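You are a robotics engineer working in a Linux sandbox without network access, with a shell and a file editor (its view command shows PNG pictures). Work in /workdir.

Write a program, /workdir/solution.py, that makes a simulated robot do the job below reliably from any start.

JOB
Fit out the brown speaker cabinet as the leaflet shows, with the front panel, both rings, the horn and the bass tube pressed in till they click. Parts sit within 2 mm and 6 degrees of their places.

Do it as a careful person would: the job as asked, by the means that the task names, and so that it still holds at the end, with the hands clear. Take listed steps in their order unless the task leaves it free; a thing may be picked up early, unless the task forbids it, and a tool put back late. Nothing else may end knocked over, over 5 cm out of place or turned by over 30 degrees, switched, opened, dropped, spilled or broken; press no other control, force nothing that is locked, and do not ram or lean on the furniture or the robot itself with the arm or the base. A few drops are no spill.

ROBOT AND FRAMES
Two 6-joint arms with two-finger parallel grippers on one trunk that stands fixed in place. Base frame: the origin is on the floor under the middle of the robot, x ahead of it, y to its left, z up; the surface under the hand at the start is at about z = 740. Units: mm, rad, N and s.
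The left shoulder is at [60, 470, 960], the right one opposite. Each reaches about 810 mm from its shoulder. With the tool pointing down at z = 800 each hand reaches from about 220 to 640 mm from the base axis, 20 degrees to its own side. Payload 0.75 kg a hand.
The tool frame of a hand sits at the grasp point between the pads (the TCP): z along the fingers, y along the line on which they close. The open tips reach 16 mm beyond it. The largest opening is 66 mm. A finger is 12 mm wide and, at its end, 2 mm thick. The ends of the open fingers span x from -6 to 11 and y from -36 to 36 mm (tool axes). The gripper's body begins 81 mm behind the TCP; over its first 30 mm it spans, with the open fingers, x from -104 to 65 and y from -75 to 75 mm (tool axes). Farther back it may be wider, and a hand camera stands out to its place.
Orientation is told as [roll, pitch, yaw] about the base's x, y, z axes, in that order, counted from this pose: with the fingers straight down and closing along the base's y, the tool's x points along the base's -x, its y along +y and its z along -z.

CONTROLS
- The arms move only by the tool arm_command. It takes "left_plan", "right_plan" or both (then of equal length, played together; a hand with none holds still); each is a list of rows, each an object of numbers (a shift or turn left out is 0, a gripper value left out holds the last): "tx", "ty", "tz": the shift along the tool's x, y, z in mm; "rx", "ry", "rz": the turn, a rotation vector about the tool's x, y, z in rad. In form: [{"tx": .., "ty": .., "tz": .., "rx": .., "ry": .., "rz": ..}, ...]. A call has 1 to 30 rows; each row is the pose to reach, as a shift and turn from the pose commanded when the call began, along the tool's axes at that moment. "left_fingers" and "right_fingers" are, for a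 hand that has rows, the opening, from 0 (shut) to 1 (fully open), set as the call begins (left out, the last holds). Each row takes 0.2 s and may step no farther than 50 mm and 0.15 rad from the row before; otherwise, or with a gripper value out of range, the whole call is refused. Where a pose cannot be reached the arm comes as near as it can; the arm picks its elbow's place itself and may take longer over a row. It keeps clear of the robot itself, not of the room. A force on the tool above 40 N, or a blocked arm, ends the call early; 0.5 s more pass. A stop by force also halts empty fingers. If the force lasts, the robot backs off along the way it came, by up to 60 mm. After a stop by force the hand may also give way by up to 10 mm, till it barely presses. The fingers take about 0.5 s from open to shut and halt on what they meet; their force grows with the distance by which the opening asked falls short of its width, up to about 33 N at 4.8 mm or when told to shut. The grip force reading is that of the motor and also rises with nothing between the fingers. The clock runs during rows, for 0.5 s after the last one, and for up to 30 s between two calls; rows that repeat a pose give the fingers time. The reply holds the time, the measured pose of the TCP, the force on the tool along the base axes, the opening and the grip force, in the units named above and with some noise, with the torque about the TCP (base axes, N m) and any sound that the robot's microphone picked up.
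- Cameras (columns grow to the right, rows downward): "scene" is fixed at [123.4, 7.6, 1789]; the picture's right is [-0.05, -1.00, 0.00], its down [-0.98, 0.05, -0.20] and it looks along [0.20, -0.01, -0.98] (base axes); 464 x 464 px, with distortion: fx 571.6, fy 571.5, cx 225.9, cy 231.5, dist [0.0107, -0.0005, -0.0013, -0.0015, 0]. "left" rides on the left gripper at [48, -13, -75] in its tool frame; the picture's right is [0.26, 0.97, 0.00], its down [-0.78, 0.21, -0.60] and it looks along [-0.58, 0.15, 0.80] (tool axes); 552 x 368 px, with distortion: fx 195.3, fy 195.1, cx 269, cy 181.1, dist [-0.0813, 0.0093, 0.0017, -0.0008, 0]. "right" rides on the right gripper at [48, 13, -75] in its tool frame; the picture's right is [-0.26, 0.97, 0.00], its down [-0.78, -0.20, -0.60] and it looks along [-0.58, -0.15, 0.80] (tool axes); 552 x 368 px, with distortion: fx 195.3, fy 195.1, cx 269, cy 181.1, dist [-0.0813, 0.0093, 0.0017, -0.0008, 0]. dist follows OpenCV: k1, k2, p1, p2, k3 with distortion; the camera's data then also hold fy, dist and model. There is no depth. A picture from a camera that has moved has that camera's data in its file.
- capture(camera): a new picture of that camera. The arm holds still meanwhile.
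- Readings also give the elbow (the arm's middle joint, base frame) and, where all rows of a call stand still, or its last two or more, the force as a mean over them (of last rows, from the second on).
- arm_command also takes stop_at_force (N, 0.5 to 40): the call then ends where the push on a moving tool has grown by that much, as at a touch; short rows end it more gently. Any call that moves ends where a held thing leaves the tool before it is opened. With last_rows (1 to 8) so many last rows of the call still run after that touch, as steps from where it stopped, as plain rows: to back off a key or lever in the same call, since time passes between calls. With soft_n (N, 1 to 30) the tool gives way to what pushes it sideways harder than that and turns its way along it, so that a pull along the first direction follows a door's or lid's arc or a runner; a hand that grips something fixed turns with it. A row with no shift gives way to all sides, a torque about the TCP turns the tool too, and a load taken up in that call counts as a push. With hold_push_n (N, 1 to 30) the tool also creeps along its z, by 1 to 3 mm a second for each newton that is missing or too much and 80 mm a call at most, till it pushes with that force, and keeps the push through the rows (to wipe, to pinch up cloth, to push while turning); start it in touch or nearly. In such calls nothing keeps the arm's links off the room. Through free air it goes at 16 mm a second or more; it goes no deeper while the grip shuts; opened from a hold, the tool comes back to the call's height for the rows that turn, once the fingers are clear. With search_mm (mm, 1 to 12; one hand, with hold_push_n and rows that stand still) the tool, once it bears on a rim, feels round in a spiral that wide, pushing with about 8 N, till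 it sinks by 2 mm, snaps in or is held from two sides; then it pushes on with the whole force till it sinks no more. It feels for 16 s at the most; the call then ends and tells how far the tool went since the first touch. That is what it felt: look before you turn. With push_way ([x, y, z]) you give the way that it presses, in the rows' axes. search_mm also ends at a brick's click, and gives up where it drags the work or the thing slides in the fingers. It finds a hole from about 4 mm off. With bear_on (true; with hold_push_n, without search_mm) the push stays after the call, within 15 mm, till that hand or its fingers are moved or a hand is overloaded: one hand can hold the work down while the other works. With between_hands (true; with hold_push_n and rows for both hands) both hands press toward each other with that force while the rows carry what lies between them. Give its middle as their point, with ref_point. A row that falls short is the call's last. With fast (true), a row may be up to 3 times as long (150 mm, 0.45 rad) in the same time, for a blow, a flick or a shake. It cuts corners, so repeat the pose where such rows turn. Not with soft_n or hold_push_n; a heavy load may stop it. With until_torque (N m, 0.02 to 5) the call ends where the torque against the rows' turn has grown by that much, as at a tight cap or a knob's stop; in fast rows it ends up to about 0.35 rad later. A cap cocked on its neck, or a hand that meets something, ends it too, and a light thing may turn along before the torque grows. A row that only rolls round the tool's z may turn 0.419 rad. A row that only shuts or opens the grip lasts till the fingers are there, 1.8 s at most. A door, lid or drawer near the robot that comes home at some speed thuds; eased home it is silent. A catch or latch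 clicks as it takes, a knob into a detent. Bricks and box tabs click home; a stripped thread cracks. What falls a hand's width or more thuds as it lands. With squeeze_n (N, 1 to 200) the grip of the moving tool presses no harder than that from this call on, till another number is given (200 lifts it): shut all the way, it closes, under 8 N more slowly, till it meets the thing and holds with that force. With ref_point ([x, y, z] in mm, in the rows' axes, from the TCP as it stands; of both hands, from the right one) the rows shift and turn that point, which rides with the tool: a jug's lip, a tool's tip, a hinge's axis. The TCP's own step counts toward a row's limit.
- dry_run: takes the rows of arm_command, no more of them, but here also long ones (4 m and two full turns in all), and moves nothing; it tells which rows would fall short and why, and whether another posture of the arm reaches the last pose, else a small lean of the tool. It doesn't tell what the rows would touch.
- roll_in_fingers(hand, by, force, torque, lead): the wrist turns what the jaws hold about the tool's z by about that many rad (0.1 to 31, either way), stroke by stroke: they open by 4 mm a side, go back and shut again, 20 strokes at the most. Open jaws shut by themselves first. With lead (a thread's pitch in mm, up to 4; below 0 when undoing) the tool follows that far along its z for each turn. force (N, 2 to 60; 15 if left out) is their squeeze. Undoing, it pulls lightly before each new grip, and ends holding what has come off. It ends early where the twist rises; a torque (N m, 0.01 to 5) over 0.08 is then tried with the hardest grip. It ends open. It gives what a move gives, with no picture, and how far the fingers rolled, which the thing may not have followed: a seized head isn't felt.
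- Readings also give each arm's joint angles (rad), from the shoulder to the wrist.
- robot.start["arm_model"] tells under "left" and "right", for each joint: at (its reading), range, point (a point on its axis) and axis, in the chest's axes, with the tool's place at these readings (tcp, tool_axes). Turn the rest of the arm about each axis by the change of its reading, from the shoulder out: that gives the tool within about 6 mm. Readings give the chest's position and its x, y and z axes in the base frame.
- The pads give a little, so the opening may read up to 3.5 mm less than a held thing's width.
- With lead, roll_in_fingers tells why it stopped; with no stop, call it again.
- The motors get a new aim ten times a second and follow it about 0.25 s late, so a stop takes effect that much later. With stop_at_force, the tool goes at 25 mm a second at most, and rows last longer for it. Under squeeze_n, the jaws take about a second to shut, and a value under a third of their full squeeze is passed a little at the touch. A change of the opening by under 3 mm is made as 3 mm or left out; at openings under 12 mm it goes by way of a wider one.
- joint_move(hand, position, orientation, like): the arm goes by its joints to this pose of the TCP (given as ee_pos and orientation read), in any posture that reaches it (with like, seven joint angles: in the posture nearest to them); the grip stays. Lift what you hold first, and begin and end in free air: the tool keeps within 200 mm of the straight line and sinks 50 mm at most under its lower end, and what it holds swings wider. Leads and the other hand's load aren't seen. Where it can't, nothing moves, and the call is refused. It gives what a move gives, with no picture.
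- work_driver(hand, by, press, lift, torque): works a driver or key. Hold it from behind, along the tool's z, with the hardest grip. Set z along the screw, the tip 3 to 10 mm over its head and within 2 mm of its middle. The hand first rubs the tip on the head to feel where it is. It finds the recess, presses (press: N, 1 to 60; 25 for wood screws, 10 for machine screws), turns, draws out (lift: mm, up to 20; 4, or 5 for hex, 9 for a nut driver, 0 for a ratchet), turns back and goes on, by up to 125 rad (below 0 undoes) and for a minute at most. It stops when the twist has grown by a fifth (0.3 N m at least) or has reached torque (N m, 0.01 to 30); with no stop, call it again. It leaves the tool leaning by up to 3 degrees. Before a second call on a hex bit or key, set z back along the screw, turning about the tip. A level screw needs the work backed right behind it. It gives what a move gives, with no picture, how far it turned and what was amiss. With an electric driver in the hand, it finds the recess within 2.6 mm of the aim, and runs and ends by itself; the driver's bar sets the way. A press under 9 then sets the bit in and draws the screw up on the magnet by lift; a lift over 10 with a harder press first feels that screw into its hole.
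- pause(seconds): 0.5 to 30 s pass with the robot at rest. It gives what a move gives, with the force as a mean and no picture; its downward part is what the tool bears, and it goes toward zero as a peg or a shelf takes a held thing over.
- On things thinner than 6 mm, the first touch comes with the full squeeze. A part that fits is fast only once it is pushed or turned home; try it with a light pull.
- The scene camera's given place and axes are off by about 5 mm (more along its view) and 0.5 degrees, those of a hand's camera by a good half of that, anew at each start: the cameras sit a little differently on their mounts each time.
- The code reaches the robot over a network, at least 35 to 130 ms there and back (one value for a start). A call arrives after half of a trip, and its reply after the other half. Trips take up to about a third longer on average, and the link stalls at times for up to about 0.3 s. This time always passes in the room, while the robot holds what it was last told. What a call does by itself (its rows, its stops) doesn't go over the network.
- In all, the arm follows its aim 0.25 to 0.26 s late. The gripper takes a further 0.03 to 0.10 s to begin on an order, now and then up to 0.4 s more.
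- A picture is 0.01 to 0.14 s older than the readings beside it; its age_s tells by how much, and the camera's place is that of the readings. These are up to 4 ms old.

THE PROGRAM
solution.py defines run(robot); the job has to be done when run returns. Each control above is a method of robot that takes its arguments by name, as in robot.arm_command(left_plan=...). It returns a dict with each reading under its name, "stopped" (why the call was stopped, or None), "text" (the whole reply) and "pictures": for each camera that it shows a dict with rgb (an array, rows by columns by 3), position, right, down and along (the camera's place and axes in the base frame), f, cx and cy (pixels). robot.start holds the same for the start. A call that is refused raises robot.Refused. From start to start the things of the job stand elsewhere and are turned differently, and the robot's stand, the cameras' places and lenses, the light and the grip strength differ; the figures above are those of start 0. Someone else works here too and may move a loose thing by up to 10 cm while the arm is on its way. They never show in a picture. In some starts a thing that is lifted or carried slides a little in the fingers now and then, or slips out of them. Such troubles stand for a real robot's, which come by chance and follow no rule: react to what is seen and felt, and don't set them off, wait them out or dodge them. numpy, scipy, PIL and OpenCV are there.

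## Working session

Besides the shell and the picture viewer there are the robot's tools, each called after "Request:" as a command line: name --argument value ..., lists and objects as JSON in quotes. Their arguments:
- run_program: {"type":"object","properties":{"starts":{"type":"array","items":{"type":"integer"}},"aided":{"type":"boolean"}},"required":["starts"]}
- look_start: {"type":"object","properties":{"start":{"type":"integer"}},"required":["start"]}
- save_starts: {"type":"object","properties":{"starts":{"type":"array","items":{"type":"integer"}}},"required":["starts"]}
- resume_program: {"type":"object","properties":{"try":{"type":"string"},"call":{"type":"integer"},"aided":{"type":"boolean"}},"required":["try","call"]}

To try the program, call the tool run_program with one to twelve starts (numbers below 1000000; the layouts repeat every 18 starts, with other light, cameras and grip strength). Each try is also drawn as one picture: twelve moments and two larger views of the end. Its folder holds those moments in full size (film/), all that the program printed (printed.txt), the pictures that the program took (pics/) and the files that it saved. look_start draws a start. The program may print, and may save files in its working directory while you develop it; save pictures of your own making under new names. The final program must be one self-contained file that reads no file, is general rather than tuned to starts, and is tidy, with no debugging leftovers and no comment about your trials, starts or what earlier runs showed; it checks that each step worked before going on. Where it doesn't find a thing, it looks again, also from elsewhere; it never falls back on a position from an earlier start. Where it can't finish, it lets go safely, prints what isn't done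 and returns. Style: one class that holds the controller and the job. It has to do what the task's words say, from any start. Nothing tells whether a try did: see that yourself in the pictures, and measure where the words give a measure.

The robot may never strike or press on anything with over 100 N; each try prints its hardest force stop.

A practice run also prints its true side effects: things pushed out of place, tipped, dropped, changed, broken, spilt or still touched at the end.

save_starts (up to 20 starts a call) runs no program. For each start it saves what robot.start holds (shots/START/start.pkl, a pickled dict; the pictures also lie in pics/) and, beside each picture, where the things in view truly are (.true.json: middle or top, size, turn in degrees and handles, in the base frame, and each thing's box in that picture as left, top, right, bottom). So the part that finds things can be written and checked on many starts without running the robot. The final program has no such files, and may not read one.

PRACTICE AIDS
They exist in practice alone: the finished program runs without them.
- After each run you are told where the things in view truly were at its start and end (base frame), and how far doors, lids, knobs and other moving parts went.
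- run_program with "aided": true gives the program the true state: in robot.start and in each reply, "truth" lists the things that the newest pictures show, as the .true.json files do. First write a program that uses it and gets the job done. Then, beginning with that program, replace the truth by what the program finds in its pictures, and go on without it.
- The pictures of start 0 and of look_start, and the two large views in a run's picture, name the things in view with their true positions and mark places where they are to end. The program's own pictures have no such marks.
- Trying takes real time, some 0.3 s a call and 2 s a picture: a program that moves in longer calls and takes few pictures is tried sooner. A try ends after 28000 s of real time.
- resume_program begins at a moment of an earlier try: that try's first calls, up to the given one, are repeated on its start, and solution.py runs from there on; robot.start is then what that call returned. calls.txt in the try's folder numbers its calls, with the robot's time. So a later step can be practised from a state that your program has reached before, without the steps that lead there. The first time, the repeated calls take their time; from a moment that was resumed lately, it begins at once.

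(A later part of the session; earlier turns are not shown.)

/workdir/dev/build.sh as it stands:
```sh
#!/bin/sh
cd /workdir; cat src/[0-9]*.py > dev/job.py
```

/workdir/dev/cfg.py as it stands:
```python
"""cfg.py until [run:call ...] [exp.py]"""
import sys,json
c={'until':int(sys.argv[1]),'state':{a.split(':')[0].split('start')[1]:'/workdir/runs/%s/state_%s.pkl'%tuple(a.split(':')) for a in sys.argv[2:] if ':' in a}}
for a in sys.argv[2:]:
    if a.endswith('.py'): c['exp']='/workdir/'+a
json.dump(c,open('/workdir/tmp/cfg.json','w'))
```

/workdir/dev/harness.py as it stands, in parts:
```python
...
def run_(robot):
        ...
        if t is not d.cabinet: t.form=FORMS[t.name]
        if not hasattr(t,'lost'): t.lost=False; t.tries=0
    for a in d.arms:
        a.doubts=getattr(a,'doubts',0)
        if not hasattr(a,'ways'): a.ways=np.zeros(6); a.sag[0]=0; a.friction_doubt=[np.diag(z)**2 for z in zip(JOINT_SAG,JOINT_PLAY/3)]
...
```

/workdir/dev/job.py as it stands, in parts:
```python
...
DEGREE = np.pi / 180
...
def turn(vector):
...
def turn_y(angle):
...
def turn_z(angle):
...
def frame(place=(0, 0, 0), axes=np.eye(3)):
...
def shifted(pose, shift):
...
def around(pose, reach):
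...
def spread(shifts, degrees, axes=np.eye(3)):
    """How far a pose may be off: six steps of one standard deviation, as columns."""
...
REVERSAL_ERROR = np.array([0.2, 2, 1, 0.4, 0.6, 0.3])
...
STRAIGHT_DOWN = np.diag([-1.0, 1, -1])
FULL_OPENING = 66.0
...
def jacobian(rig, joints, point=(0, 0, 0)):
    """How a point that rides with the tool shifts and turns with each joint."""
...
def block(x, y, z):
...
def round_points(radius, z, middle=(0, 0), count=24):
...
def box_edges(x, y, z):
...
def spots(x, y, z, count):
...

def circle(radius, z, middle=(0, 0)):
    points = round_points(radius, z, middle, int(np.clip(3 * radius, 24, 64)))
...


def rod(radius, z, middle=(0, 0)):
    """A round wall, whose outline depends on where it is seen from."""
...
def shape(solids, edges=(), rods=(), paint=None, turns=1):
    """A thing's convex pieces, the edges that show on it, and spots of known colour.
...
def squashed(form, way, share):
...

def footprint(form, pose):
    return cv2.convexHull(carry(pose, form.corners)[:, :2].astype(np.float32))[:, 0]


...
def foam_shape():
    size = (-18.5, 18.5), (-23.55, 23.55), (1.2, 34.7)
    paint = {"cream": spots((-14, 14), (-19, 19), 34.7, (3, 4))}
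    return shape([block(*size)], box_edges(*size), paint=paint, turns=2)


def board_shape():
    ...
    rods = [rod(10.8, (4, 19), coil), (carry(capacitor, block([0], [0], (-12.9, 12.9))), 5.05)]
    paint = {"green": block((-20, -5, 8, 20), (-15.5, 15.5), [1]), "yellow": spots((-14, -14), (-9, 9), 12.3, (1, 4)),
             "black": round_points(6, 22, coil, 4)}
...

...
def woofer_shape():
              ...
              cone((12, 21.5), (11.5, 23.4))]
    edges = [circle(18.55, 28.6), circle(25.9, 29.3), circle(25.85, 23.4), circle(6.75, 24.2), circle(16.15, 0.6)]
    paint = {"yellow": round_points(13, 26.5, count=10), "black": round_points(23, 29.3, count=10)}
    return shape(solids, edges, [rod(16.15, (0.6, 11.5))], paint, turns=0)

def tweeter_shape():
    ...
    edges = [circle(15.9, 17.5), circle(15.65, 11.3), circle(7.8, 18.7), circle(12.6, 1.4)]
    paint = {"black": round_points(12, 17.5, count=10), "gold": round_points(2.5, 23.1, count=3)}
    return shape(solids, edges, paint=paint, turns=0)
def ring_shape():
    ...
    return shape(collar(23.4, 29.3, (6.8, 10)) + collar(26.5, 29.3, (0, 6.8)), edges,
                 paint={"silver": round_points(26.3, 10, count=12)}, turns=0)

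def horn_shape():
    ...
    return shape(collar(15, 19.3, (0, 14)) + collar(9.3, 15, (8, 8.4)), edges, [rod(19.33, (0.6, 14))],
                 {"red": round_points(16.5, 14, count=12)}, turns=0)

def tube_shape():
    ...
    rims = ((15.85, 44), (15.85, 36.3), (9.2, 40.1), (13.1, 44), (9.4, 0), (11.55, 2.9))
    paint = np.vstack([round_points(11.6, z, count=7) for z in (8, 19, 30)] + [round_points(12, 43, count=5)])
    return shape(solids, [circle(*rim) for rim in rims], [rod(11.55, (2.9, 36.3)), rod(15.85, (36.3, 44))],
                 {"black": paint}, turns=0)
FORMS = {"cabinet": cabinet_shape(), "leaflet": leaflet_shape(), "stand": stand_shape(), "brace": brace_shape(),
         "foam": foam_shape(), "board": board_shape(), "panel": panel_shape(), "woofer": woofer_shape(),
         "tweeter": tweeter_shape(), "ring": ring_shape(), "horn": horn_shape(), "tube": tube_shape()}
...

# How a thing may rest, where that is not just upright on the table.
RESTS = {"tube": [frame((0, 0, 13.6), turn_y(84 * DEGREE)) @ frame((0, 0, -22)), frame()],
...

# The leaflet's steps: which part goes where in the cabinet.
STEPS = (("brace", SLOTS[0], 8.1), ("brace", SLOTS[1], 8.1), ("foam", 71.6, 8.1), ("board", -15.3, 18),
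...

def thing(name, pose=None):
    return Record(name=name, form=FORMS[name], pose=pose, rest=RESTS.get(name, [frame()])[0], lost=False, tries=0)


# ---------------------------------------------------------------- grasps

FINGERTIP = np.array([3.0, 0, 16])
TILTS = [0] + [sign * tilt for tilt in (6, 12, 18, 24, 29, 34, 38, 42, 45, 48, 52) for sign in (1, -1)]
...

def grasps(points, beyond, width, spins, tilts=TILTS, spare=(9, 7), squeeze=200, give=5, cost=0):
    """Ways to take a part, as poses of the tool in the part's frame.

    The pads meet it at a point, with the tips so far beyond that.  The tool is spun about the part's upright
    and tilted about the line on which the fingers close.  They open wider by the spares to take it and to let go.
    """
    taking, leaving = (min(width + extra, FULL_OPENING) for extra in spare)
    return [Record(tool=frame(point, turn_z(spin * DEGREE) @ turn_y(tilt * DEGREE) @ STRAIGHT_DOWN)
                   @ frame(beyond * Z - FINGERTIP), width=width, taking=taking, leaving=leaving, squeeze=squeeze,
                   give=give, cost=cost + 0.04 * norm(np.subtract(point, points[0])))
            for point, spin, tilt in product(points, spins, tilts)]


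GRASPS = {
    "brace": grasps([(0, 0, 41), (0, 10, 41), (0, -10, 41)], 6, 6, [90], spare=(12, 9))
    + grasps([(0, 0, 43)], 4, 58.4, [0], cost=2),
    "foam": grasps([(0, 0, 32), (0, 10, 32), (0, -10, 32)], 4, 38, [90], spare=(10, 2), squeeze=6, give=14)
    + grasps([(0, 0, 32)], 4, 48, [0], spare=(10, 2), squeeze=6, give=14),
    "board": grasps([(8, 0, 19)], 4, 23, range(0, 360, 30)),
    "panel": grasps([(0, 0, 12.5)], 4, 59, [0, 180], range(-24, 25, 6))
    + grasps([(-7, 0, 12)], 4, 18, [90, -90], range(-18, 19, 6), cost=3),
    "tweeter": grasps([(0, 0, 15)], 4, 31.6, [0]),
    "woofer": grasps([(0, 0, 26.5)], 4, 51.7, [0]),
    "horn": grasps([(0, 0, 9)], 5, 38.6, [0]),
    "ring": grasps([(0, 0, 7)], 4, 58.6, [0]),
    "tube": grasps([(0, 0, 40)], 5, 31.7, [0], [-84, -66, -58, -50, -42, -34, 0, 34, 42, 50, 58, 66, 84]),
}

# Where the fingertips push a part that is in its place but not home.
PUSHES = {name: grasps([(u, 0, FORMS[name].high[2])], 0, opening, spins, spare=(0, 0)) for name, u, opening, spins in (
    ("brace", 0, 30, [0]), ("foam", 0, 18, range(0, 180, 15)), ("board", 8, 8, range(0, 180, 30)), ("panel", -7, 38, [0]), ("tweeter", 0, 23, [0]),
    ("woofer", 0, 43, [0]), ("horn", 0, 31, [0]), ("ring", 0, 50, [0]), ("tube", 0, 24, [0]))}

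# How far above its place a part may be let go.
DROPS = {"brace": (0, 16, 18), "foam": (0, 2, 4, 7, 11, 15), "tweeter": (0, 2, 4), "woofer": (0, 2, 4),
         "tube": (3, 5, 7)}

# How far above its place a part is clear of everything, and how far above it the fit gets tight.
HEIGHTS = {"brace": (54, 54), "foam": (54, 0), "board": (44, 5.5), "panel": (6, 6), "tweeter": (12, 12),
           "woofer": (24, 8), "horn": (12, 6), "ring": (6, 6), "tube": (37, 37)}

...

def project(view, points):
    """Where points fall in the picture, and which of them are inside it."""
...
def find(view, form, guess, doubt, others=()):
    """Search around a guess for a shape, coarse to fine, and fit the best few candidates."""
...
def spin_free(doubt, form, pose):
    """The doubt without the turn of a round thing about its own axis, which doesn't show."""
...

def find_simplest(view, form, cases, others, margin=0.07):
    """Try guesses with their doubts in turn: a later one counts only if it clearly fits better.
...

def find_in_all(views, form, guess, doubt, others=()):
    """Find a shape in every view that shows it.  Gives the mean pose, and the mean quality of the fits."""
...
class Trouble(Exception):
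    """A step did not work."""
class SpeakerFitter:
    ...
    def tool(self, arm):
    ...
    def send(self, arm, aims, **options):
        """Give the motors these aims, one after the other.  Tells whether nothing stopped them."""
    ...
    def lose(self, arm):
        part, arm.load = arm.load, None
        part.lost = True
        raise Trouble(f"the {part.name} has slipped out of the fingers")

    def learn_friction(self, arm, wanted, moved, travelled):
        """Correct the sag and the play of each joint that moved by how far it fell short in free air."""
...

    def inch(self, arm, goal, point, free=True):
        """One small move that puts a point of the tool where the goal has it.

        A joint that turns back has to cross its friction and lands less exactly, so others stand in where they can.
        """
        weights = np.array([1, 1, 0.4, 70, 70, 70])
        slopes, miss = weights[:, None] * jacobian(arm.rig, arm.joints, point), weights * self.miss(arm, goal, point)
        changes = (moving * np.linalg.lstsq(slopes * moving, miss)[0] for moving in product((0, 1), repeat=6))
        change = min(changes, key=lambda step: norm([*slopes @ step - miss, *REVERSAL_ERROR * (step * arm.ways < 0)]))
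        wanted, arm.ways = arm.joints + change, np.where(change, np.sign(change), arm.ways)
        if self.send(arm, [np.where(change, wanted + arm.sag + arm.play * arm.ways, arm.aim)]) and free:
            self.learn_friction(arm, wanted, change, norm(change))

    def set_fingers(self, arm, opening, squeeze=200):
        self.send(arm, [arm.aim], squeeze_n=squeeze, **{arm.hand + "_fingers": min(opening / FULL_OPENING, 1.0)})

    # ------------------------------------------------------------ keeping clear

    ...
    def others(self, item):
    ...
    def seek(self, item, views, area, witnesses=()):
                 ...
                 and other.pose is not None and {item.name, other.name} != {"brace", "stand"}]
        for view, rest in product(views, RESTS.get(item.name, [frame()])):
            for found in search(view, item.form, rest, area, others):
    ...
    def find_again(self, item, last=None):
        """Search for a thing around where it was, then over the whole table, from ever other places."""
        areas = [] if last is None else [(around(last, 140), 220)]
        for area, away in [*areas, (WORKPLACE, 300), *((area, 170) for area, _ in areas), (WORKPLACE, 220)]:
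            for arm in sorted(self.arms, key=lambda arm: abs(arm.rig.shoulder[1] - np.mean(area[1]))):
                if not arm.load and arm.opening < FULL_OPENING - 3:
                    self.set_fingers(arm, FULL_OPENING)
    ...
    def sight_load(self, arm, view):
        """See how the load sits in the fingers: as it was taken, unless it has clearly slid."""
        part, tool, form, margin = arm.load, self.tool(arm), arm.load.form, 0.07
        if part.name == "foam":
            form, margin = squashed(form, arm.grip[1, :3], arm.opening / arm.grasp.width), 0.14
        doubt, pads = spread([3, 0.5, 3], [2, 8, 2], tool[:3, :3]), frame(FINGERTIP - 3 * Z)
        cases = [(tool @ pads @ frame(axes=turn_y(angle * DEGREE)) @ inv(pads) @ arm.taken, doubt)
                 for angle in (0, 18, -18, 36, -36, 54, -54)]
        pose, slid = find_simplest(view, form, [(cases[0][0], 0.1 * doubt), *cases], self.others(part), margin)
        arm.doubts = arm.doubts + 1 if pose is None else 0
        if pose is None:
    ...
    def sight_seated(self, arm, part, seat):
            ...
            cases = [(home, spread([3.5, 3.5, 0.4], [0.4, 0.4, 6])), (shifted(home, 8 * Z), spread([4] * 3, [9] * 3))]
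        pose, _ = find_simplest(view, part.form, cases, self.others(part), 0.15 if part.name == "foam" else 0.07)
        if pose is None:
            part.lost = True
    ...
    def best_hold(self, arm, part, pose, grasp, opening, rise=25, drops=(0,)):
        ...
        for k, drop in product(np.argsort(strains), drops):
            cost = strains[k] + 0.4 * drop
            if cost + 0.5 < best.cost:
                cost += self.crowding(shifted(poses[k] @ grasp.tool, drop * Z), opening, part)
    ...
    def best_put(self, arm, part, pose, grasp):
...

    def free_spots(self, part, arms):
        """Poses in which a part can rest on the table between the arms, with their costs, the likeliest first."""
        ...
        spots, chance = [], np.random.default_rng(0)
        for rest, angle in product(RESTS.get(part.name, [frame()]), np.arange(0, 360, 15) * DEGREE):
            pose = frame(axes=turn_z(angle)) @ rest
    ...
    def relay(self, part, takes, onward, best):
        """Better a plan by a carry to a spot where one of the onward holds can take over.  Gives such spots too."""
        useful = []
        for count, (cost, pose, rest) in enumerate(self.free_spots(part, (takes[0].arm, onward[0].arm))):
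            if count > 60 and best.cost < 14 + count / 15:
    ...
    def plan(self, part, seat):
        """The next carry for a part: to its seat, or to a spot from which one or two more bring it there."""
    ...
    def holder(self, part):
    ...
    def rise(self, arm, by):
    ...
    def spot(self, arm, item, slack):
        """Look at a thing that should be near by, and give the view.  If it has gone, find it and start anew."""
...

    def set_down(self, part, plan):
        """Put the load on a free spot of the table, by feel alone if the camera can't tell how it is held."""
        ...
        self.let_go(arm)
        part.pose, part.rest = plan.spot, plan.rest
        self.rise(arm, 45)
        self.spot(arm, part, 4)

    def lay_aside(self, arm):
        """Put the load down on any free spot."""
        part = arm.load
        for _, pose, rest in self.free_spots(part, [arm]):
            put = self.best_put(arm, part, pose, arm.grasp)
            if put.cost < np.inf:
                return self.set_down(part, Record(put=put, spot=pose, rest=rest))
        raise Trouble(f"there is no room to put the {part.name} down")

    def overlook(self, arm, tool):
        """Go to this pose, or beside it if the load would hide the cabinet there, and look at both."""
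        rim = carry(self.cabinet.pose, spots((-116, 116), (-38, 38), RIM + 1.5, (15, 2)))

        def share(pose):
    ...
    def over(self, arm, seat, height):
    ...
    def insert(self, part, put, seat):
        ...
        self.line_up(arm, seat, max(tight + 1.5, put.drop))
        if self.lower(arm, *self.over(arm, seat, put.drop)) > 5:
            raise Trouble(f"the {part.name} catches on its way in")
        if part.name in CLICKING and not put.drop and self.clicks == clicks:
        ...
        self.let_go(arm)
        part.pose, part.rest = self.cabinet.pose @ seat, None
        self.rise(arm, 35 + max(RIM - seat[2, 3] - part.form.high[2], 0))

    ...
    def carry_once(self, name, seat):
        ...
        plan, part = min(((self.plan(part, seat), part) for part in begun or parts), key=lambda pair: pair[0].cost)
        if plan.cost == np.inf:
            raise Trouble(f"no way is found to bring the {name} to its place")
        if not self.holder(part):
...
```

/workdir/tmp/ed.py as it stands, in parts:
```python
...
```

View /workdir/tmp/a.png

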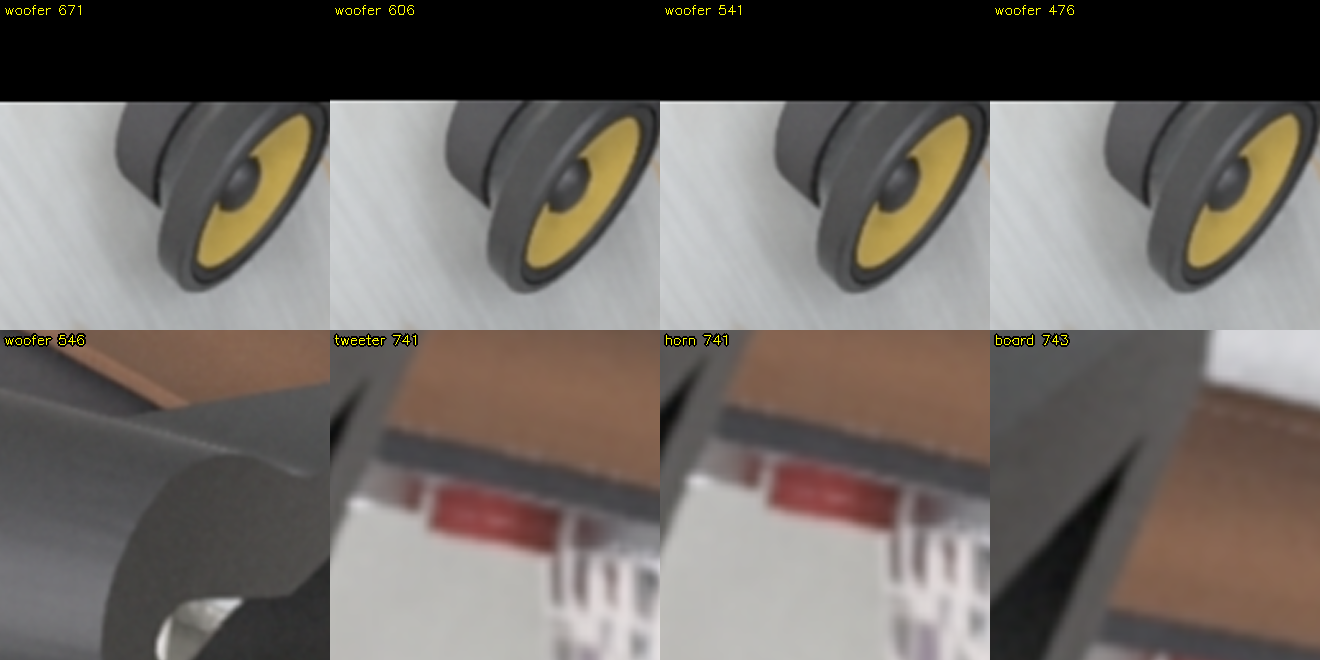

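```bash
cd /workdir; python3 - <<'E'
import sys; sys.path.insert(0,'tmp')
from ed import *
# --- shapes
sub('20_','''    paint = {"cream": spots((-14, 14), (-19, 19), 34.7, (3, 4))}
    return shape([block(*size)], box_edges(*size), paint=paint, turns=2)''','''    paint = [spots((-14, 14), (-19, 19), z, (3, 4)) for z in size[2]]
    paint += [block(size[0], (-12, 12), (12, 24)), block((-9, 9), size[1], (12, 24))]
    return shape([block(*size)], box_edges(*size), paint={"cream": np.vstack(paint)}, turns=2)''')
sub('20_','''block((-20, -5, 8, 20), (-15.5, 15.5), [1]), "yellow"''','''block((-20, -5, 8, 20), (-15.5, 15.5), (0, 1)), "yellow"''')
sub('20_','''    edges = [circle(18.55, 28.6), circle(25.9, 29.3), circle(25.85, 23.4), circle(6.75, 24.2), circle(16.15, 0.6)]
    paint = {"yellow": round_points(13, 26.5, count=10), "black": round_points(23, 29.3, count=10)}
    return shape(solids, edges, [rod(16.15, (0.6, 11.5))], paint, turns=0)''','''    edges = [circle(18.55, 28.6), circle(25.9, 29.3), circle(25.85, 23.4), circle(6.75, 24.2), circle(16.15, 0.6)]
    paint = {"yellow": round_points(13, 26.5, count=10), "black": bands((23, 29.3), (16.2, 6), (23.5, 23.4))}
    return shape(solids, edges, [rod(16.15, (0.6, 11.5))], paint, turns=0)''')
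sub('20_','''{"black": round_points(12, 17.5, count=10), "gold"''','''{"black": bands((12, 17.5), (12.6, 5), (9, 0)), "gold"''')
sub('20_','''paint={"silver": round_points(26.3, 10, count=12)}''','''paint={"silver": bands((26.3, 10), (29.3, 5), (28, 0))}''')
sub('20_','''{"red": round_points(16.5, 14, count=12)}''','''{"red": bands((16.5, 14), (19.3, 7), (17.5, 0))}''')
sub('20_','''    paint = np.vstack([round_points(11.6, z, count=7) for z in (8, 19, 30)] + [round_points(12, 43, count=5)])
''','''    paint = bands((11.6, 8), (11.6, 19), (11.6, 30), (12, 43), count=7)
''')
sub('10_','''def circle(''','''def bands(*rims, count=10):
    return np.vstack([round_points(radius, z, count=count) for radius, z in rims])


def circle(''')
between('20_','# How a thing may rest','# The leaflet\'s steps','''
def tipped(name, way, *angles):
    """Poses in which a part lies on the table, turned about a level axis by so many degrees."""
    turns = [turn(way * angle * DEGREE) for angle in angles]
    return [frame(-(FORMS[name].corners @ axes[2]).min() * Z, axes) for axes in turns]


# How a thing may rest, where that is not just upright on the table, and how else it may lie after a fall.
RESTS = {"tube": tipped("tube", Y, 84, 0), "brace": [frame(5 * Z), frame()]}
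TUMBLES = {"brace": tipped("brace", Y, 90), "foam": tipped("foam", X, 90) + tipped("foam", Y, 90),
           "board": tipped("board", X, 107, -107) + tipped("board", Y, 98, -121, 180),
           "panel": tipped("panel", X, 90, -90), "woofer": tipped("woofer", Y, 67.4, 180),
           "tweeter": tipped("tweeter", Y, 74.8, 154), "ring": tipped("ring", Y, 90, 180),
           "horn": tipped("horn", Y, 90, 180), "tube": tipped("tube", Y, 180)}

''')
between('20_','def thing(',None,'''def thing(name, pose=None):
    rests = RESTS.get(name, [frame()])
    return Record(name=name, form=FORMS[name], pose=pose, rests=rests, rest=rests[0], falls=[], lost=False, tries=0)


''')
# --- grasps
between('25_','def grasps(','# Where the fingertips','''def grasps(points, beyond, width, spins, tilts=TILTS, spare=(9, 7), squeeze=200, give=5, cost=0):
    """Ways to take a part, as poses of the tool in the part's frame.

    The pads meet it at a point, with the tips so far beyond that.  The tool is spun about the part's upright
    and tilted about the line on which the fingers close.  They open wider by the spares to take it and to let go.
    """
    taking, leaving = (min(width + extra, FULL_OPENING) for extra in spare)
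    return [Record(tool=frame(point, turn_z(spin * DEGREE) @ turn_y(tilt * DEGREE) @ STRAIGHT_DOWN)
                   @ frame(beyond * Z - FINGERTIP), width=width, taking=taking, leaving=leaving, squeeze=squeeze,
                   give=give, cost=cost + 0.04 * norm(np.subtract(point, points[0])))
            for point, spin, tilt in product(points, spins, tilts)]


SOFTLY = {"spare": (10, 2), "squeeze": 6, "give": 14}
GRASPS = {
    "brace": grasps([(0, 0, 41), (0, 10, 41), (0, -10, 41)], 6, 6, [90], spare=(12, 9))
    + grasps([(0, 0, 43)], 7, 58.4, [0], cost=2),
    "foam": grasps([(0, 0, 31), (0, 10, 31), (0, -10, 31)], 6, 38, [90], **SOFTLY)
    + grasps([(0, 0, 31)], 6, 48, [0], **SOFTLY),
    "board": grasps([(8, 0, 19)], 7, 23, range(0, 360, 30)),
    "panel": grasps([(0, 0, 12)], 8, 59, [0, 180], range(-24, 25, 6))
    + grasps([(-7, 0, 12)], 8, 18, [90, -90], range(-18, 19, 6), cost=3),
    "tweeter": grasps([(0, 0, 15)], 8.5, 31.6, [0]),
    "woofer": grasps([(0, 0, 26.5)], 9, 51.7, [0]),
    "horn": grasps([(0, 0, 9)], 6, 38.6, [0]),
    "ring": grasps([(0, 0, 6)], 4, 58.6, [0]),
    "tube": grasps([(0, 0, 40)], 8.5, 31.7, [0], [-84, -66, -58, -50, -42, -34, 0, 34, 42, 50, 58, 66, 84]),
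}

''')
between('25_','PUSHES = ','# How far above its place a part is clear','''PUSHES = {name: grasps([(u, 0, FORMS[name].high[2])], 0, opening, spins, spare=(0, 0)) for name, u, opening, spins in (
    ("brace", 0, 30, [0]), ("foam", 0, 18, range(0, 180, 15)), ("board", 8, 8, range(0, 180, 30)),
    ("panel", -7, 38, [0]), ("tweeter", 0, 23, [0]), ("woofer", 0, 43, [0]), ("horn", 0, 31, [0]),
    ("ring", 0, 50, [0]), ("tube", 0, 24, [0]))}

# How far above its place a part may be let go, and from how far above it it slides home if it catches.
DROPS = {"brace": (0, 16, 18, 21), "foam": (0, 2, 4, 7, 11, 15, 18), "panel": (3, 4), "tweeter": (3, 5, 7),
         "woofer": (4, 6, 8), "tube": (5, 7, 9)}
GUIDED = {"brace": 30, "tube": 22}

''')
# --- vision
between('30_','def find_simplest','def find_in_all','''def find_simplest(view, form, cases, others, margin=0.05):
    """Try guesses with their doubts in turn: a later one counts only if it leaves clearly less unexplained.

    Gives the shape's pose, or None, and the number of the case.
    """
    best, number = Record(quality=0.42 - margin, pose=None), 0
    for k, (guess, doubt) in enumerate(cases):
        needed = best.quality + margin if k < 2 else max(0.45 + 0.55 * best.quality, best.quality + margin)
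        if needed < (0.97 if k < 2 else 0.82):
            found = find(view, form, guess, spin_free(doubt, form, guess), others)
            if found and found.quality > needed:
                best, number = found, k
    return best.pose, number


''')
# --- motion
between('40_','    def inch(','    def set_fingers','''    def inch(self, arm, goal, point, free=True):
        """One small move that puts a point of the tool where the goal has it.

        A joint that turns back has to cross its friction and lands less exactly, so others stand in where they can.
        But one that will have to turn back on the way down does so at once, while there is room.
        """
        weights = np.array([1, 1, 0.4, 70, 70, 70])
        slopes, miss = weights[:, None] * jacobian(arm.rig, arm.joints, point), weights * self.miss(arm, goal, point)
        sinking = np.linalg.lstsq(slopes, -weights * np.r_[Z, 0, 0, 0])[0]
        coming = np.where(np.abs(sinking) > 7e-4, np.sign(sinking), arm.ways)
        changes = (moving * np.linalg.lstsq(slopes * moving, miss)[0] for moving in product((0, 1), repeat=6))
        change = min(changes, key=lambda step: norm([*slopes @ step - miss, *REVERSAL_ERROR * (step * coming < 0)]))
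        wanted, arm.ways = arm.joints + change, np.where(change, np.sign(change), arm.ways)
        if self.send(arm, [np.where(change, wanted + arm.sag + arm.play * arm.ways, arm.aim)]) and free:
            self.learn_friction(arm, wanted, change, norm(change))

''')
sub('40_','''        part, arm.load = arm.load, None
        part.lost = True
''','''        part, arm.load = arm.load, None
        part.lost = True
''')
# --- sight
sub('50_','''product(views, RESTS.get(item.name, [frame()])):''','''product(views, item.rests + item.falls):''')
sub('50_','''        areas = [] if last is None else [(around(last, 140), 220)]
''','''        areas = [] if last is None else [(around(last, 140), 220)]
        if item.lost:
            item.falls = TUMBLES[item.name]
''')
sub('50_','''        part, tool, form, margin = arm.load, self.tool(arm), arm.load.form, 0.07
        if part.name == "foam":
            form, margin = squashed(form, arm.grip[1, :3], arm.opening / arm.grasp.width), 0.14
''','''        part, tool, form, angles = arm.load, self.tool(arm), arm.load.form, (0, 18, -18, 36, -36, 54, -54)
        if part.name == "foam":
            form, angles = squashed(form, arm.grip[1, :3], arm.opening / arm.grasp.width), angles[:3]
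''')
sub('50_','''        cases = [(tool @ pads @ frame(axes=turn_y(angle * DEGREE)) @ inv(pads) @ arm.taken, doubt)
                 for angle in (0, 18, -18, 36, -36, 54, -54)]
        pose, slid = find_simplest(view, form, [(cases[0][0], 0.1 * doubt), *cases], self.others(part), margin)
''','''        cases = [(tool @ pads @ frame(axes=turn_y(angle * DEGREE)) @ inv(pads) @ arm.taken, doubt) for angle in angles]
        pose, slid = find_simplest(shaded(view), form, [(cases[0][0], 0.1 * doubt), *cases], self.others(part))
''')
sub('30_','''def project(view''','''def shaded(view):
    """The view with its colours made up for the shade that the hand casts on its load."""
    return Record(**{**vars(view), "tones": view.tones + np.float16([0.3, 0, 0])})


def project(view''')
sub('50_','''        pose, _ = find_simplest(view, part.form, cases, self.others(part), 0.15 if part.name == "foam" else 0.07)
''','''        cases.append((part.pose, spread([2, 2, 8], [3, 3, 3])))
        pose, _ = find_simplest(view, part.form, cases, self.others(part), 0.15 if part.name == "foam" else 0.07)
''')
# --- plan
sub('60_','''            cost = strains[k] + 0.4 * drop
''','''            cost = strains[k] + 0.4 * (drop - drops[0])
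''')
sub('60_','''    def free_spots(self, part, arms):''','''    def free_spots(self, part, arms, rests):''')
sub('60_','''product(RESTS.get(part.name, [frame()]), np.arange(0, 360, 15) * DEGREE):''','''product(rests, np.arange(0, 360, 15) * DEGREE):''')
sub('60_','''        useful = []
        for count, (cost, pose, rest) in enumerate(self.free_spots(part, (takes[0].arm, onward[0].arm))):''','''        useful, rests = [], part.rests + [rest for rest in part.falls if rest[2, 2] > -0.5] * (part.pose[2, 2] < -0.5)
        for count, (cost, pose, rest) in enumerate(self.free_spots(part, (takes[0].arm, onward[0].arm), rests)):''')
# --- handling
between('70_','    def lay_aside','    def overlook','''    def lay_aside(self, arm):
        """Put the load down on any free spot; if the hand can't rest it properly, then as it hangs in the fingers."""
        part = arm.load
        hanging = (frame(axes=STRAIGHT_DOWN) @ arm.grip)[:3, :3]
        for rests in (part.rests, [frame(-(part.form.corners @ hanging[2]).min() * Z, hanging)]):
            for _, pose, rest in self.free_spots(part, [arm], rests):
                put = self.best_put(arm, part, pose, arm.grasp)
                if put.cost < np.inf:
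                    self.set_down(part, Record(put=put, spot=pose, rest=rest), rests is part.rests)
                    return
        raise Trouble(f"there is no room to put the {part.name} down")

''')
sub('70_','''    def set_down(self, part, plan):''','''    def set_down(self, part, plan, steady=True):''')
sub('70_','''        part.pose, part.rest = plan.spot, plan.rest
        self.rise(arm, 45)
        self.spot(arm, part, 4)
''','''        part.pose, part.rest, part.lost = plan.spot, plan.rest, by_feel or not steady
        self.rise(arm, 45)
        if not part.lost:
            self.spot(arm, part, 4)
''')
sub('70_','''        if self.lower(arm, *self.over(arm, seat, put.drop)) > 5:
''','''        if self.lower(arm, *self.over(arm, seat, put.drop)) > max(5, GUIDED.get(part.name, 0) - put.drop):
''')
sub('70_','''        part.pose, part.rest = self.cabinet.pose @ seat, None
''','''        part.rest = None
''')
sub('80_','''        if plan.cost == np.inf:
''','''        if plan.cost == np.inf and self.holder(part):
            self.lay_aside(self.holder(part))
        if plan.cost == np.inf:
''')
E
sh dev/build.sh; python3 - <<'E'
import re
s=open('/workdir/dev/harness.py').read()
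s=s.replace("if not hasattr(t,'lost'): t.lost=False; t.tries=0","if not hasattr(t,'lost'): t.lost=False; t.tries=0\n        if not hasattr(t,'rests'):\n            t.rests=RESTS.get(t.name,[frame()]); t.falls=[]")
open('/workdir/dev/harness.py','w').write(s)
E
cd dev; cat t_plan.py | head -50; python3 -c "
from job import *
for k,v in TUMBLES.items(): print(k,[p[2,3].round(1) for p in v])
print(RESTS['tube'][0])"
```

```text
from dbg import *
import sys
from multiprocessing import Pool
class Fake: pass
def make(s):
    r=Fake(); r.start=start(s); d=SpeakerFitter(r); T=true_things(layout(s)); D=dict(T)
    d.cabinet.pose=D['cabinet']; d.leaflet.pose=D.get('leaflet',frame([*{6:(655,-90),9:(610,-110),16:(655,-50),17:(555,-90)}.get(s,(0,0)),740]))
    d.things+=[thing(n,p) for n,p in T if n not in('cabinet','leaflet')]
    d.edge=[t['centre'][0] for t in layout(s) if 'heat' in t['name']][0]-132
    for a in d.arms: a.calibrated=True
    return d
def job(s):
    d=make(s); out=[]
    for name,u,z in STEPS:
        seat=frame((u,0,z)); t0=time.time(); parts=[t for t in d.things if t.name==name]
        plans=[d.plan(p,seat) for p in parts]; k=np.argmin([p.cost for p in plans]); part,p=parts[k],plans[k]; txt=name[:2]
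        for leg in range(3):
            if p.cost==np.inf: txt+=' FAIL'; break
            tl=lambda P: np.arccos(-(P@p.take.grasp.tool)[2,2].clip(-1,1))/DEGREE
            txt+=f" {p.take.arm.hand[0]}{(str(round(tl(p.take.pose)))+'/' if name=='tube' else '')}{tl(p.put.pose):.0f}:{p.cost:.0f}"+(f'd{p.put.drop}' if p.put.drop>3 else '')
            if p.rest is None: break
            part.pose=p.put.pose; p=d.plan(part,seat)
        d.things=[t for t in d.things if t is not part]; d.cabinet.form=merged((d.cabinet.form,frame()),(part.form,seat)); out.append(txt+(f" ({time.time()-t0:.0f}s)" if time.time()-t0>5 else ''))
    return f"{s:2d} "+'|'.join(out)
if __name__=='__main__':
    with Pool(2) as P:
        for r in P.imap(job,[int(a) for a in sys.argv[1:]] or range(18)): print(r,flush=True)
brace [np.float64(2.9)]
foam [np.float64(23.6), np.float64(18.5)]
board [np.float64(17.8), np.float64(17.8), np.float64(23.1), np.float64(20.8), np.float64(22.0)]
panel [np.float64(29.6), np.float64(29.6)]
woofer [np.float64(14.9), np.float64(29.0)]
tweeter [np.float64(12.2), np.float64(22.7)]
ring [np.float64(29.3), np.float64(10.0)]
horn [np.float64(19.3), np.float64(14.0)]
tube [np.float64(44.0)]
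[[ 0.10452846  0.          0.9945219   0.        ]
 [ 0.          1.          0.          0.        ]
 [-0.9945219   0.          0.10452846 11.96878882]
 [ 0.          0.          0.          1.        ]]
```

```bash
cd /workdir; python3 - <<'E'
import sys; sys.path.insert(0,'tmp')
from ed import *
sub('20_','''    turns = [turn(way * angle * DEGREE) for angle in angles]
    return [frame(-(FORMS[name].corners @ axes[2]).min() * Z, axes) for axes in turns]
''','''    return [on_table(FORMS[name], turn(way * angle * DEGREE)) for angle in angles]
''')
sub('10_','''def footprint(''','''def on_table(form, axes):
    """The pose in which a shape with these axes stands on the origin."""
    corners = form.corners @ axes.T
    return frame(-np.r_[(corners.min(0) + corners.max(0))[:2] / 2, corners[:, 2].min()], axes)


def footprint(''')
sub('20_','''RESTS = {"tube": tipped("tube", Y, 84, 0), ''','''RESTS = {"tube": [shifted(*tipped("tube", Y, 84), -0.7 * Z), frame()], ''')
sub('70_','''        hanging = (frame(axes=STRAIGHT_DOWN) @ arm.grip)[:3, :3]
        for rests in (part.rests, [frame(-(part.form.corners @ hanging[2]).min() * Z, hanging)]):''','''        for rests in (part.rests, [on_table(part.form, STRAIGHT_DOWN @ arm.grip[:3, :3])]):''')
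E
sh dev/build.sh; cd dev; export OMP_NUM_THREADS=1; time python3 t_plan.py
```

```text
multiprocessing.pool.RemoteTraceback: 
"""
Traceback (most recent call last):
  File "/workdir/dev/t_plan.py", line 16, in job
    plans=[d.plan(p,seat) for p in parts]; k=np.argmin([p.cost for p in plans]); part,p=parts[k],plans[k]; txt=name[:2]
           ~~~~~~^^^^^^^^
  File "/workdir/dev/job.py", line 1487, in plan
    best, spots = self.relay(part, takes, onward, best)
                  ~~~~~~~~~~^^^^^^^^^^^^^^^^^^^^^^^^^^^
  File "/workdir/dev/job.py", line 1467, in relay
    useful, rests = [], part.rests + [rest for rest in part.falls if rest[2, 2] > -0.5] * (part.pose[2, 2] < -0.5)
                                     ~~~~~~~~~~~~~~~~~~~~~~~~~~~~~~~~~~~~~~~~~~~~~~~~~~~^~~~~~~~~~~~~~~~~~~~~~~~~~
TypeError: can't multiply sequence by non-int of type 'numpy.bool'
"""

The above exception was the direct cause of the following exception:

Traceback (most recent call last):
  File "/workdir/dev/t_plan.py", line 27, in <module>
    for r in P.imap(job,[int(a) for a in sys.argv[1:]] or range(18)): print(r,flush=True)
             ~~~~~~^^^^^^^^^^^^^^^^^^^^^^^^^^^^^^^^^^^^^^^^^^^^^^^^^
TypeError: can't multiply sequence by non-int of type 'numpy.bool'

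real	0m3.473s
user	0m6.252s
sys	0m0.128s
```

```bash
cd /workdir; python3 - <<'E'
import sys; sys.path.insert(0,'tmp')
from ed import *
sub('60_','''        useful, rests = [], part.rests + [rest for rest in part.falls if rest[2, 2] > -0.5] * (part.pose[2, 2] < -0.5)
''','''        useful, rests = [], part.rests + [rest for rest in part.falls if part.pose[2, 2] < -0.5 < rest[2, 2]]
''')
E
sh dev/build.sh; cd dev; export OMP_NUM_THREADS=1; time python3 t_plan.py
```

```text
 0 br l0:2|br l6:3|fo l12:11d7|bo l0:2|pa r0:3|tw r6:5d7|wo r0:4d8|wo r18:6d8|ho l6:2|ri l0:2|ri l12:3|tu l42/42:11d7 (6s)
 1 br r24:4|br l18:13 r0:2|fo r18:14d11|bo l0:8 r0:2|pa r0:2|tw FAIL|wo r0:4d8|wo r0:4d8|ho r6:3|ri r0:2|ri r6:2|tu l15/0:32 r34/50:15 r0/0:3d7 (11s)
 2 br l6:2|br l24:5|fo l29:17d15|bo l12:4|pa r0:3|tw r0:4d7|wo r0:4d8|wo r6:5d8|ho l18:4|ri l12:3|ri r12:3|tu l50/34:13d9
 3 br l6:2|br l6:14 r12:3|fo l24:16d11|bo l6:3|pa r6:3d4|tw r6:5d7|wo r0:4d8|wo r18:6d8|ho l12:3|ri l6:2|ri r12:5|tu l42/42:10d7
 4 br l29:6|br l18:13 r6:2|fo l0:16 r0:9d4|bo r0:2|pa r0:2|tw r0:4d7|wo r0:4d8|wo r6:4d8|ho r12:4|ri r0:2|ri r0:2|tu l42/42:14 r0/0:3d7
 5 br l29:6|br l18:13 r24:5|fo l0:28 r34:21d18|bo l6:11 r12:4|pa r18:4d4|tw r12:6d7|wo r6:5d8|wo r24:7d8|ho l38:9|ri r12:4 (57s)|ri FAIL (17s)|tu l34/50:12d7
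 6 br l12:9 r6:2|br l18:14 r6:2|fo l0:17 r12:11d7|bo r18:5|pa r0:9|tw r0:4d7|wo r0:4d8|wo r6:5d8|ho r38:33|ri r0:2|ri r12:5|tu l15/0:17 r42/42:10d7
 7 br l12:3 (5s)|br l12:15 r18:3|fo l6:23 r24:16d11|bo l18:7|pa r6:10|tw r29:14 r6:5d7 (5s)|wo r0:4d8|wo r18:6d8|ho l24:5|ri r6:4|ri FAIL (40s)|tu l42/42:10d7
 8 br l12:9 r0:2|br l29:15 r0:2|fo l0:16 r0:10d4|bo l0:9 r6:2|pa r0:9|tw r0:4d7|wo r0:4d8|wo r24:7d8|ho r12:6|ri r0:2|ri r6:3|tu l0/0:19 l42/42:12d7 (6s)
 9 br l18:10 r0:2 (5s)|br l24:15 r0:2|fo l0:17 r0:10d4|bo r0:3|pa r0:2|tw r0:4d7|wo r0:4d8|wo r6:5d8|ho r18:5|ri r0:2|ri r6:3|tu l18/66:16d9
10 br l24:4|br l34:8|fo l0:16 r0:10d4|bo l0:8 r0:2|pa r0:3|tw r0:4d7|wo r0:4d8|wo r48:15d8|ho r24:6|ri r0:2|ri r6:3|tu l18/66:16 r0/0:3d7
11 br r24:5|br l12:9 r0:2|fo l6:15 r0:9d4|bo r0:2|pa r0:2|tw r12:7d7|wo r0:4d8|wo r0:4d8|ho r12:4|ri r0:2|ri r0:2|tu l34/50:14 r0/0:3d7
12 br l34:8|br l34:13 r12:3|fo l6:22 r18:14d11|bo l6:17 r24:10|pa r6:7d4|tw r12:6d7|wo r0:4d8|wo r12:5d8|ho l42:12|ri r0:2|ri l12:12 r12:3|tu r34/50:11d9
13 br l18:3|br l38:10|fo l0:22 r24:15d11|bo l24:9|pa r12:5d4|tw r6:5d7|wo r0:4d8|wo r18:6d8|ho l24:6|ri r6:3|ri l0:11 r12:4|tu l26/58:14d9 (5s)
14 br l18:3|br r29:6|fo l0:17 r12:11d7|bo r18:6|pa r0:9|tw r12:5d7|wo r0:4d8|wo r0:5d8|ho l29:6|ri r0:2|ri r0:3|tu l18/66:17 r0/0:3d7
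15 br l18:3|br r29:6|fo l0:16 r0:9d4|bo l34:12 r6:2|pa r0:2|tw r12:6d7|wo r0:4d8|wo r0:4d8|ho r18:4|ri r0:2|ri r0:3|tu l15/0:65 l26/58:15 r0/0:3d7 (15s)
16 br l18:4|br l0:11 r18:4|fo l0:25 r29:19d15|bo l6:10 r6:3|pa r6:3d4|tw r12:5d7|wo r0:5d8|wo r18:7d8|ho l29:7|ri r12:3|ri FAIL (30s)|tu l34/50:11d7
17 br l18:3|br l29:5|fo l0:16 r6:10d7|bo r18:4|pa r0:2|tw r0:4d7|wo r0:4d8|wo r6:5d8|ho r12:5|ri r0:2|ri r6:3|tu l42/42:14 r0/0:3d7
real	4m0.365s
user	7m42.621s
sys	0m0.494s
```

```bash
cd /workdir; python3 - <<'E'
import sys; sys.path.insert(0,'tmp')
from ed import *
between('25_','    "tweeter": grasps','    "tube": grasps','''    "tweeter": grasps([(0, 0, 15)], 8.5, 31.6, [0]) + grasps([(0, 0, 15)], 4, 31.6, [0], cost=3),
    "woofer": grasps([(0, 0, 26.5)], 9, 51.7, [0]) + grasps([(0, 0, 26.5)], 4, 51.7, [0], cost=3),
    "horn": grasps([(0, 0, 9)], 6, 38.6, [0]) + grasps([(0, 0, 10)], 5, 38.6, [0], cost=1),
    "ring": grasps([(0, 0, 6)], 4, 58.6, [0]) + grasps([(0, 0, 7)], 4, 58.6, [0], cost=0.5),
''')
sub('25_','''"tweeter": (3, 5, 7),
         "woofer": (4, 6, 8), ''','''"tweeter": (2, 5, 7),
         "woofer": (2, 5, 8), ''')
E
sh dev/build.sh; cd dev; export OMP_NUM_THREADS=1; time python3 t_plan.py 1 5 6 7 15 16
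```

```text
 1 br r24:4|br l18:13 r0:2|fo r18:14d11|bo l0:8 r0:2|pa r0:2|tw r52:33d5 (10s)|wo r0:5d8|wo r0:6d8|ho r6:3|ri r0:2|ri r6:2|tu l15/0:32 r34/50:15 r0/0:3d7 (11s)
 5 br l29:6|br l18:13 r24:5|fo l0:28 r34:21d18|bo l6:11 r12:4|pa r18:4d4|tw r12:7d7|wo r6:6d8|wo r24:8d8|ho l38:9|ri r12:4|ri l6:13 r24:6 (5s)|tu l34/50:12d7
 6 br l12:9 r6:2|br l18:14 r6:2|fo l0:17 r12:11d7|bo r18:5|pa r0:9|tw r0:5d7|wo r0:5d8|wo r6:6d8|ho r48:18|ri r0:2|ri r12:5|tu l15/0:17 r42/42:10d7
 7 br l12:3 (5s)|br l12:15 r18:3|fo l6:23 r24:16d11|bo l18:7|pa r6:10|tw r29:14 r6:5d7 (6s)|wo r0:6d8|wo r18:7d8|ho l24:5|ri r6:4|ri l0:12 r18:5 (8s)|tu l42/42:10d7
15 br l18:3|br r29:6|fo l0:16 r0:9d4|bo l34:12 r6:2|pa r0:2|tw r12:7d7|wo r0:5d8|wo r0:6d8|ho r18:4|ri r0:2|ri r0:3|tu l15/0:65 l26/58:15 r0/0:3d7 (15s)
16 br l18:4|br l0:11 r18:4|fo l0:25 r29:19d15|bo l6:10 r6:3|pa r6:3d4|tw r12:6d7|wo r0:6d8|wo r18:8d8|ho l29:7|ri r12:3|ri l6:12 r18:5 (7s)|tu l34/50:11d7
real	1m32.005s
user	2m42.631s
sys	0m0.282s
```

```bash
cd /workdir; python3 dev/cfg.py 12; cat solution.py; df -h /workdir | tail -1
```

```text
import sys; sys.path.insert(0,'/workdir/dev')
from harness import run
/dev/vda        252G  5.7G   76G   8% /
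```

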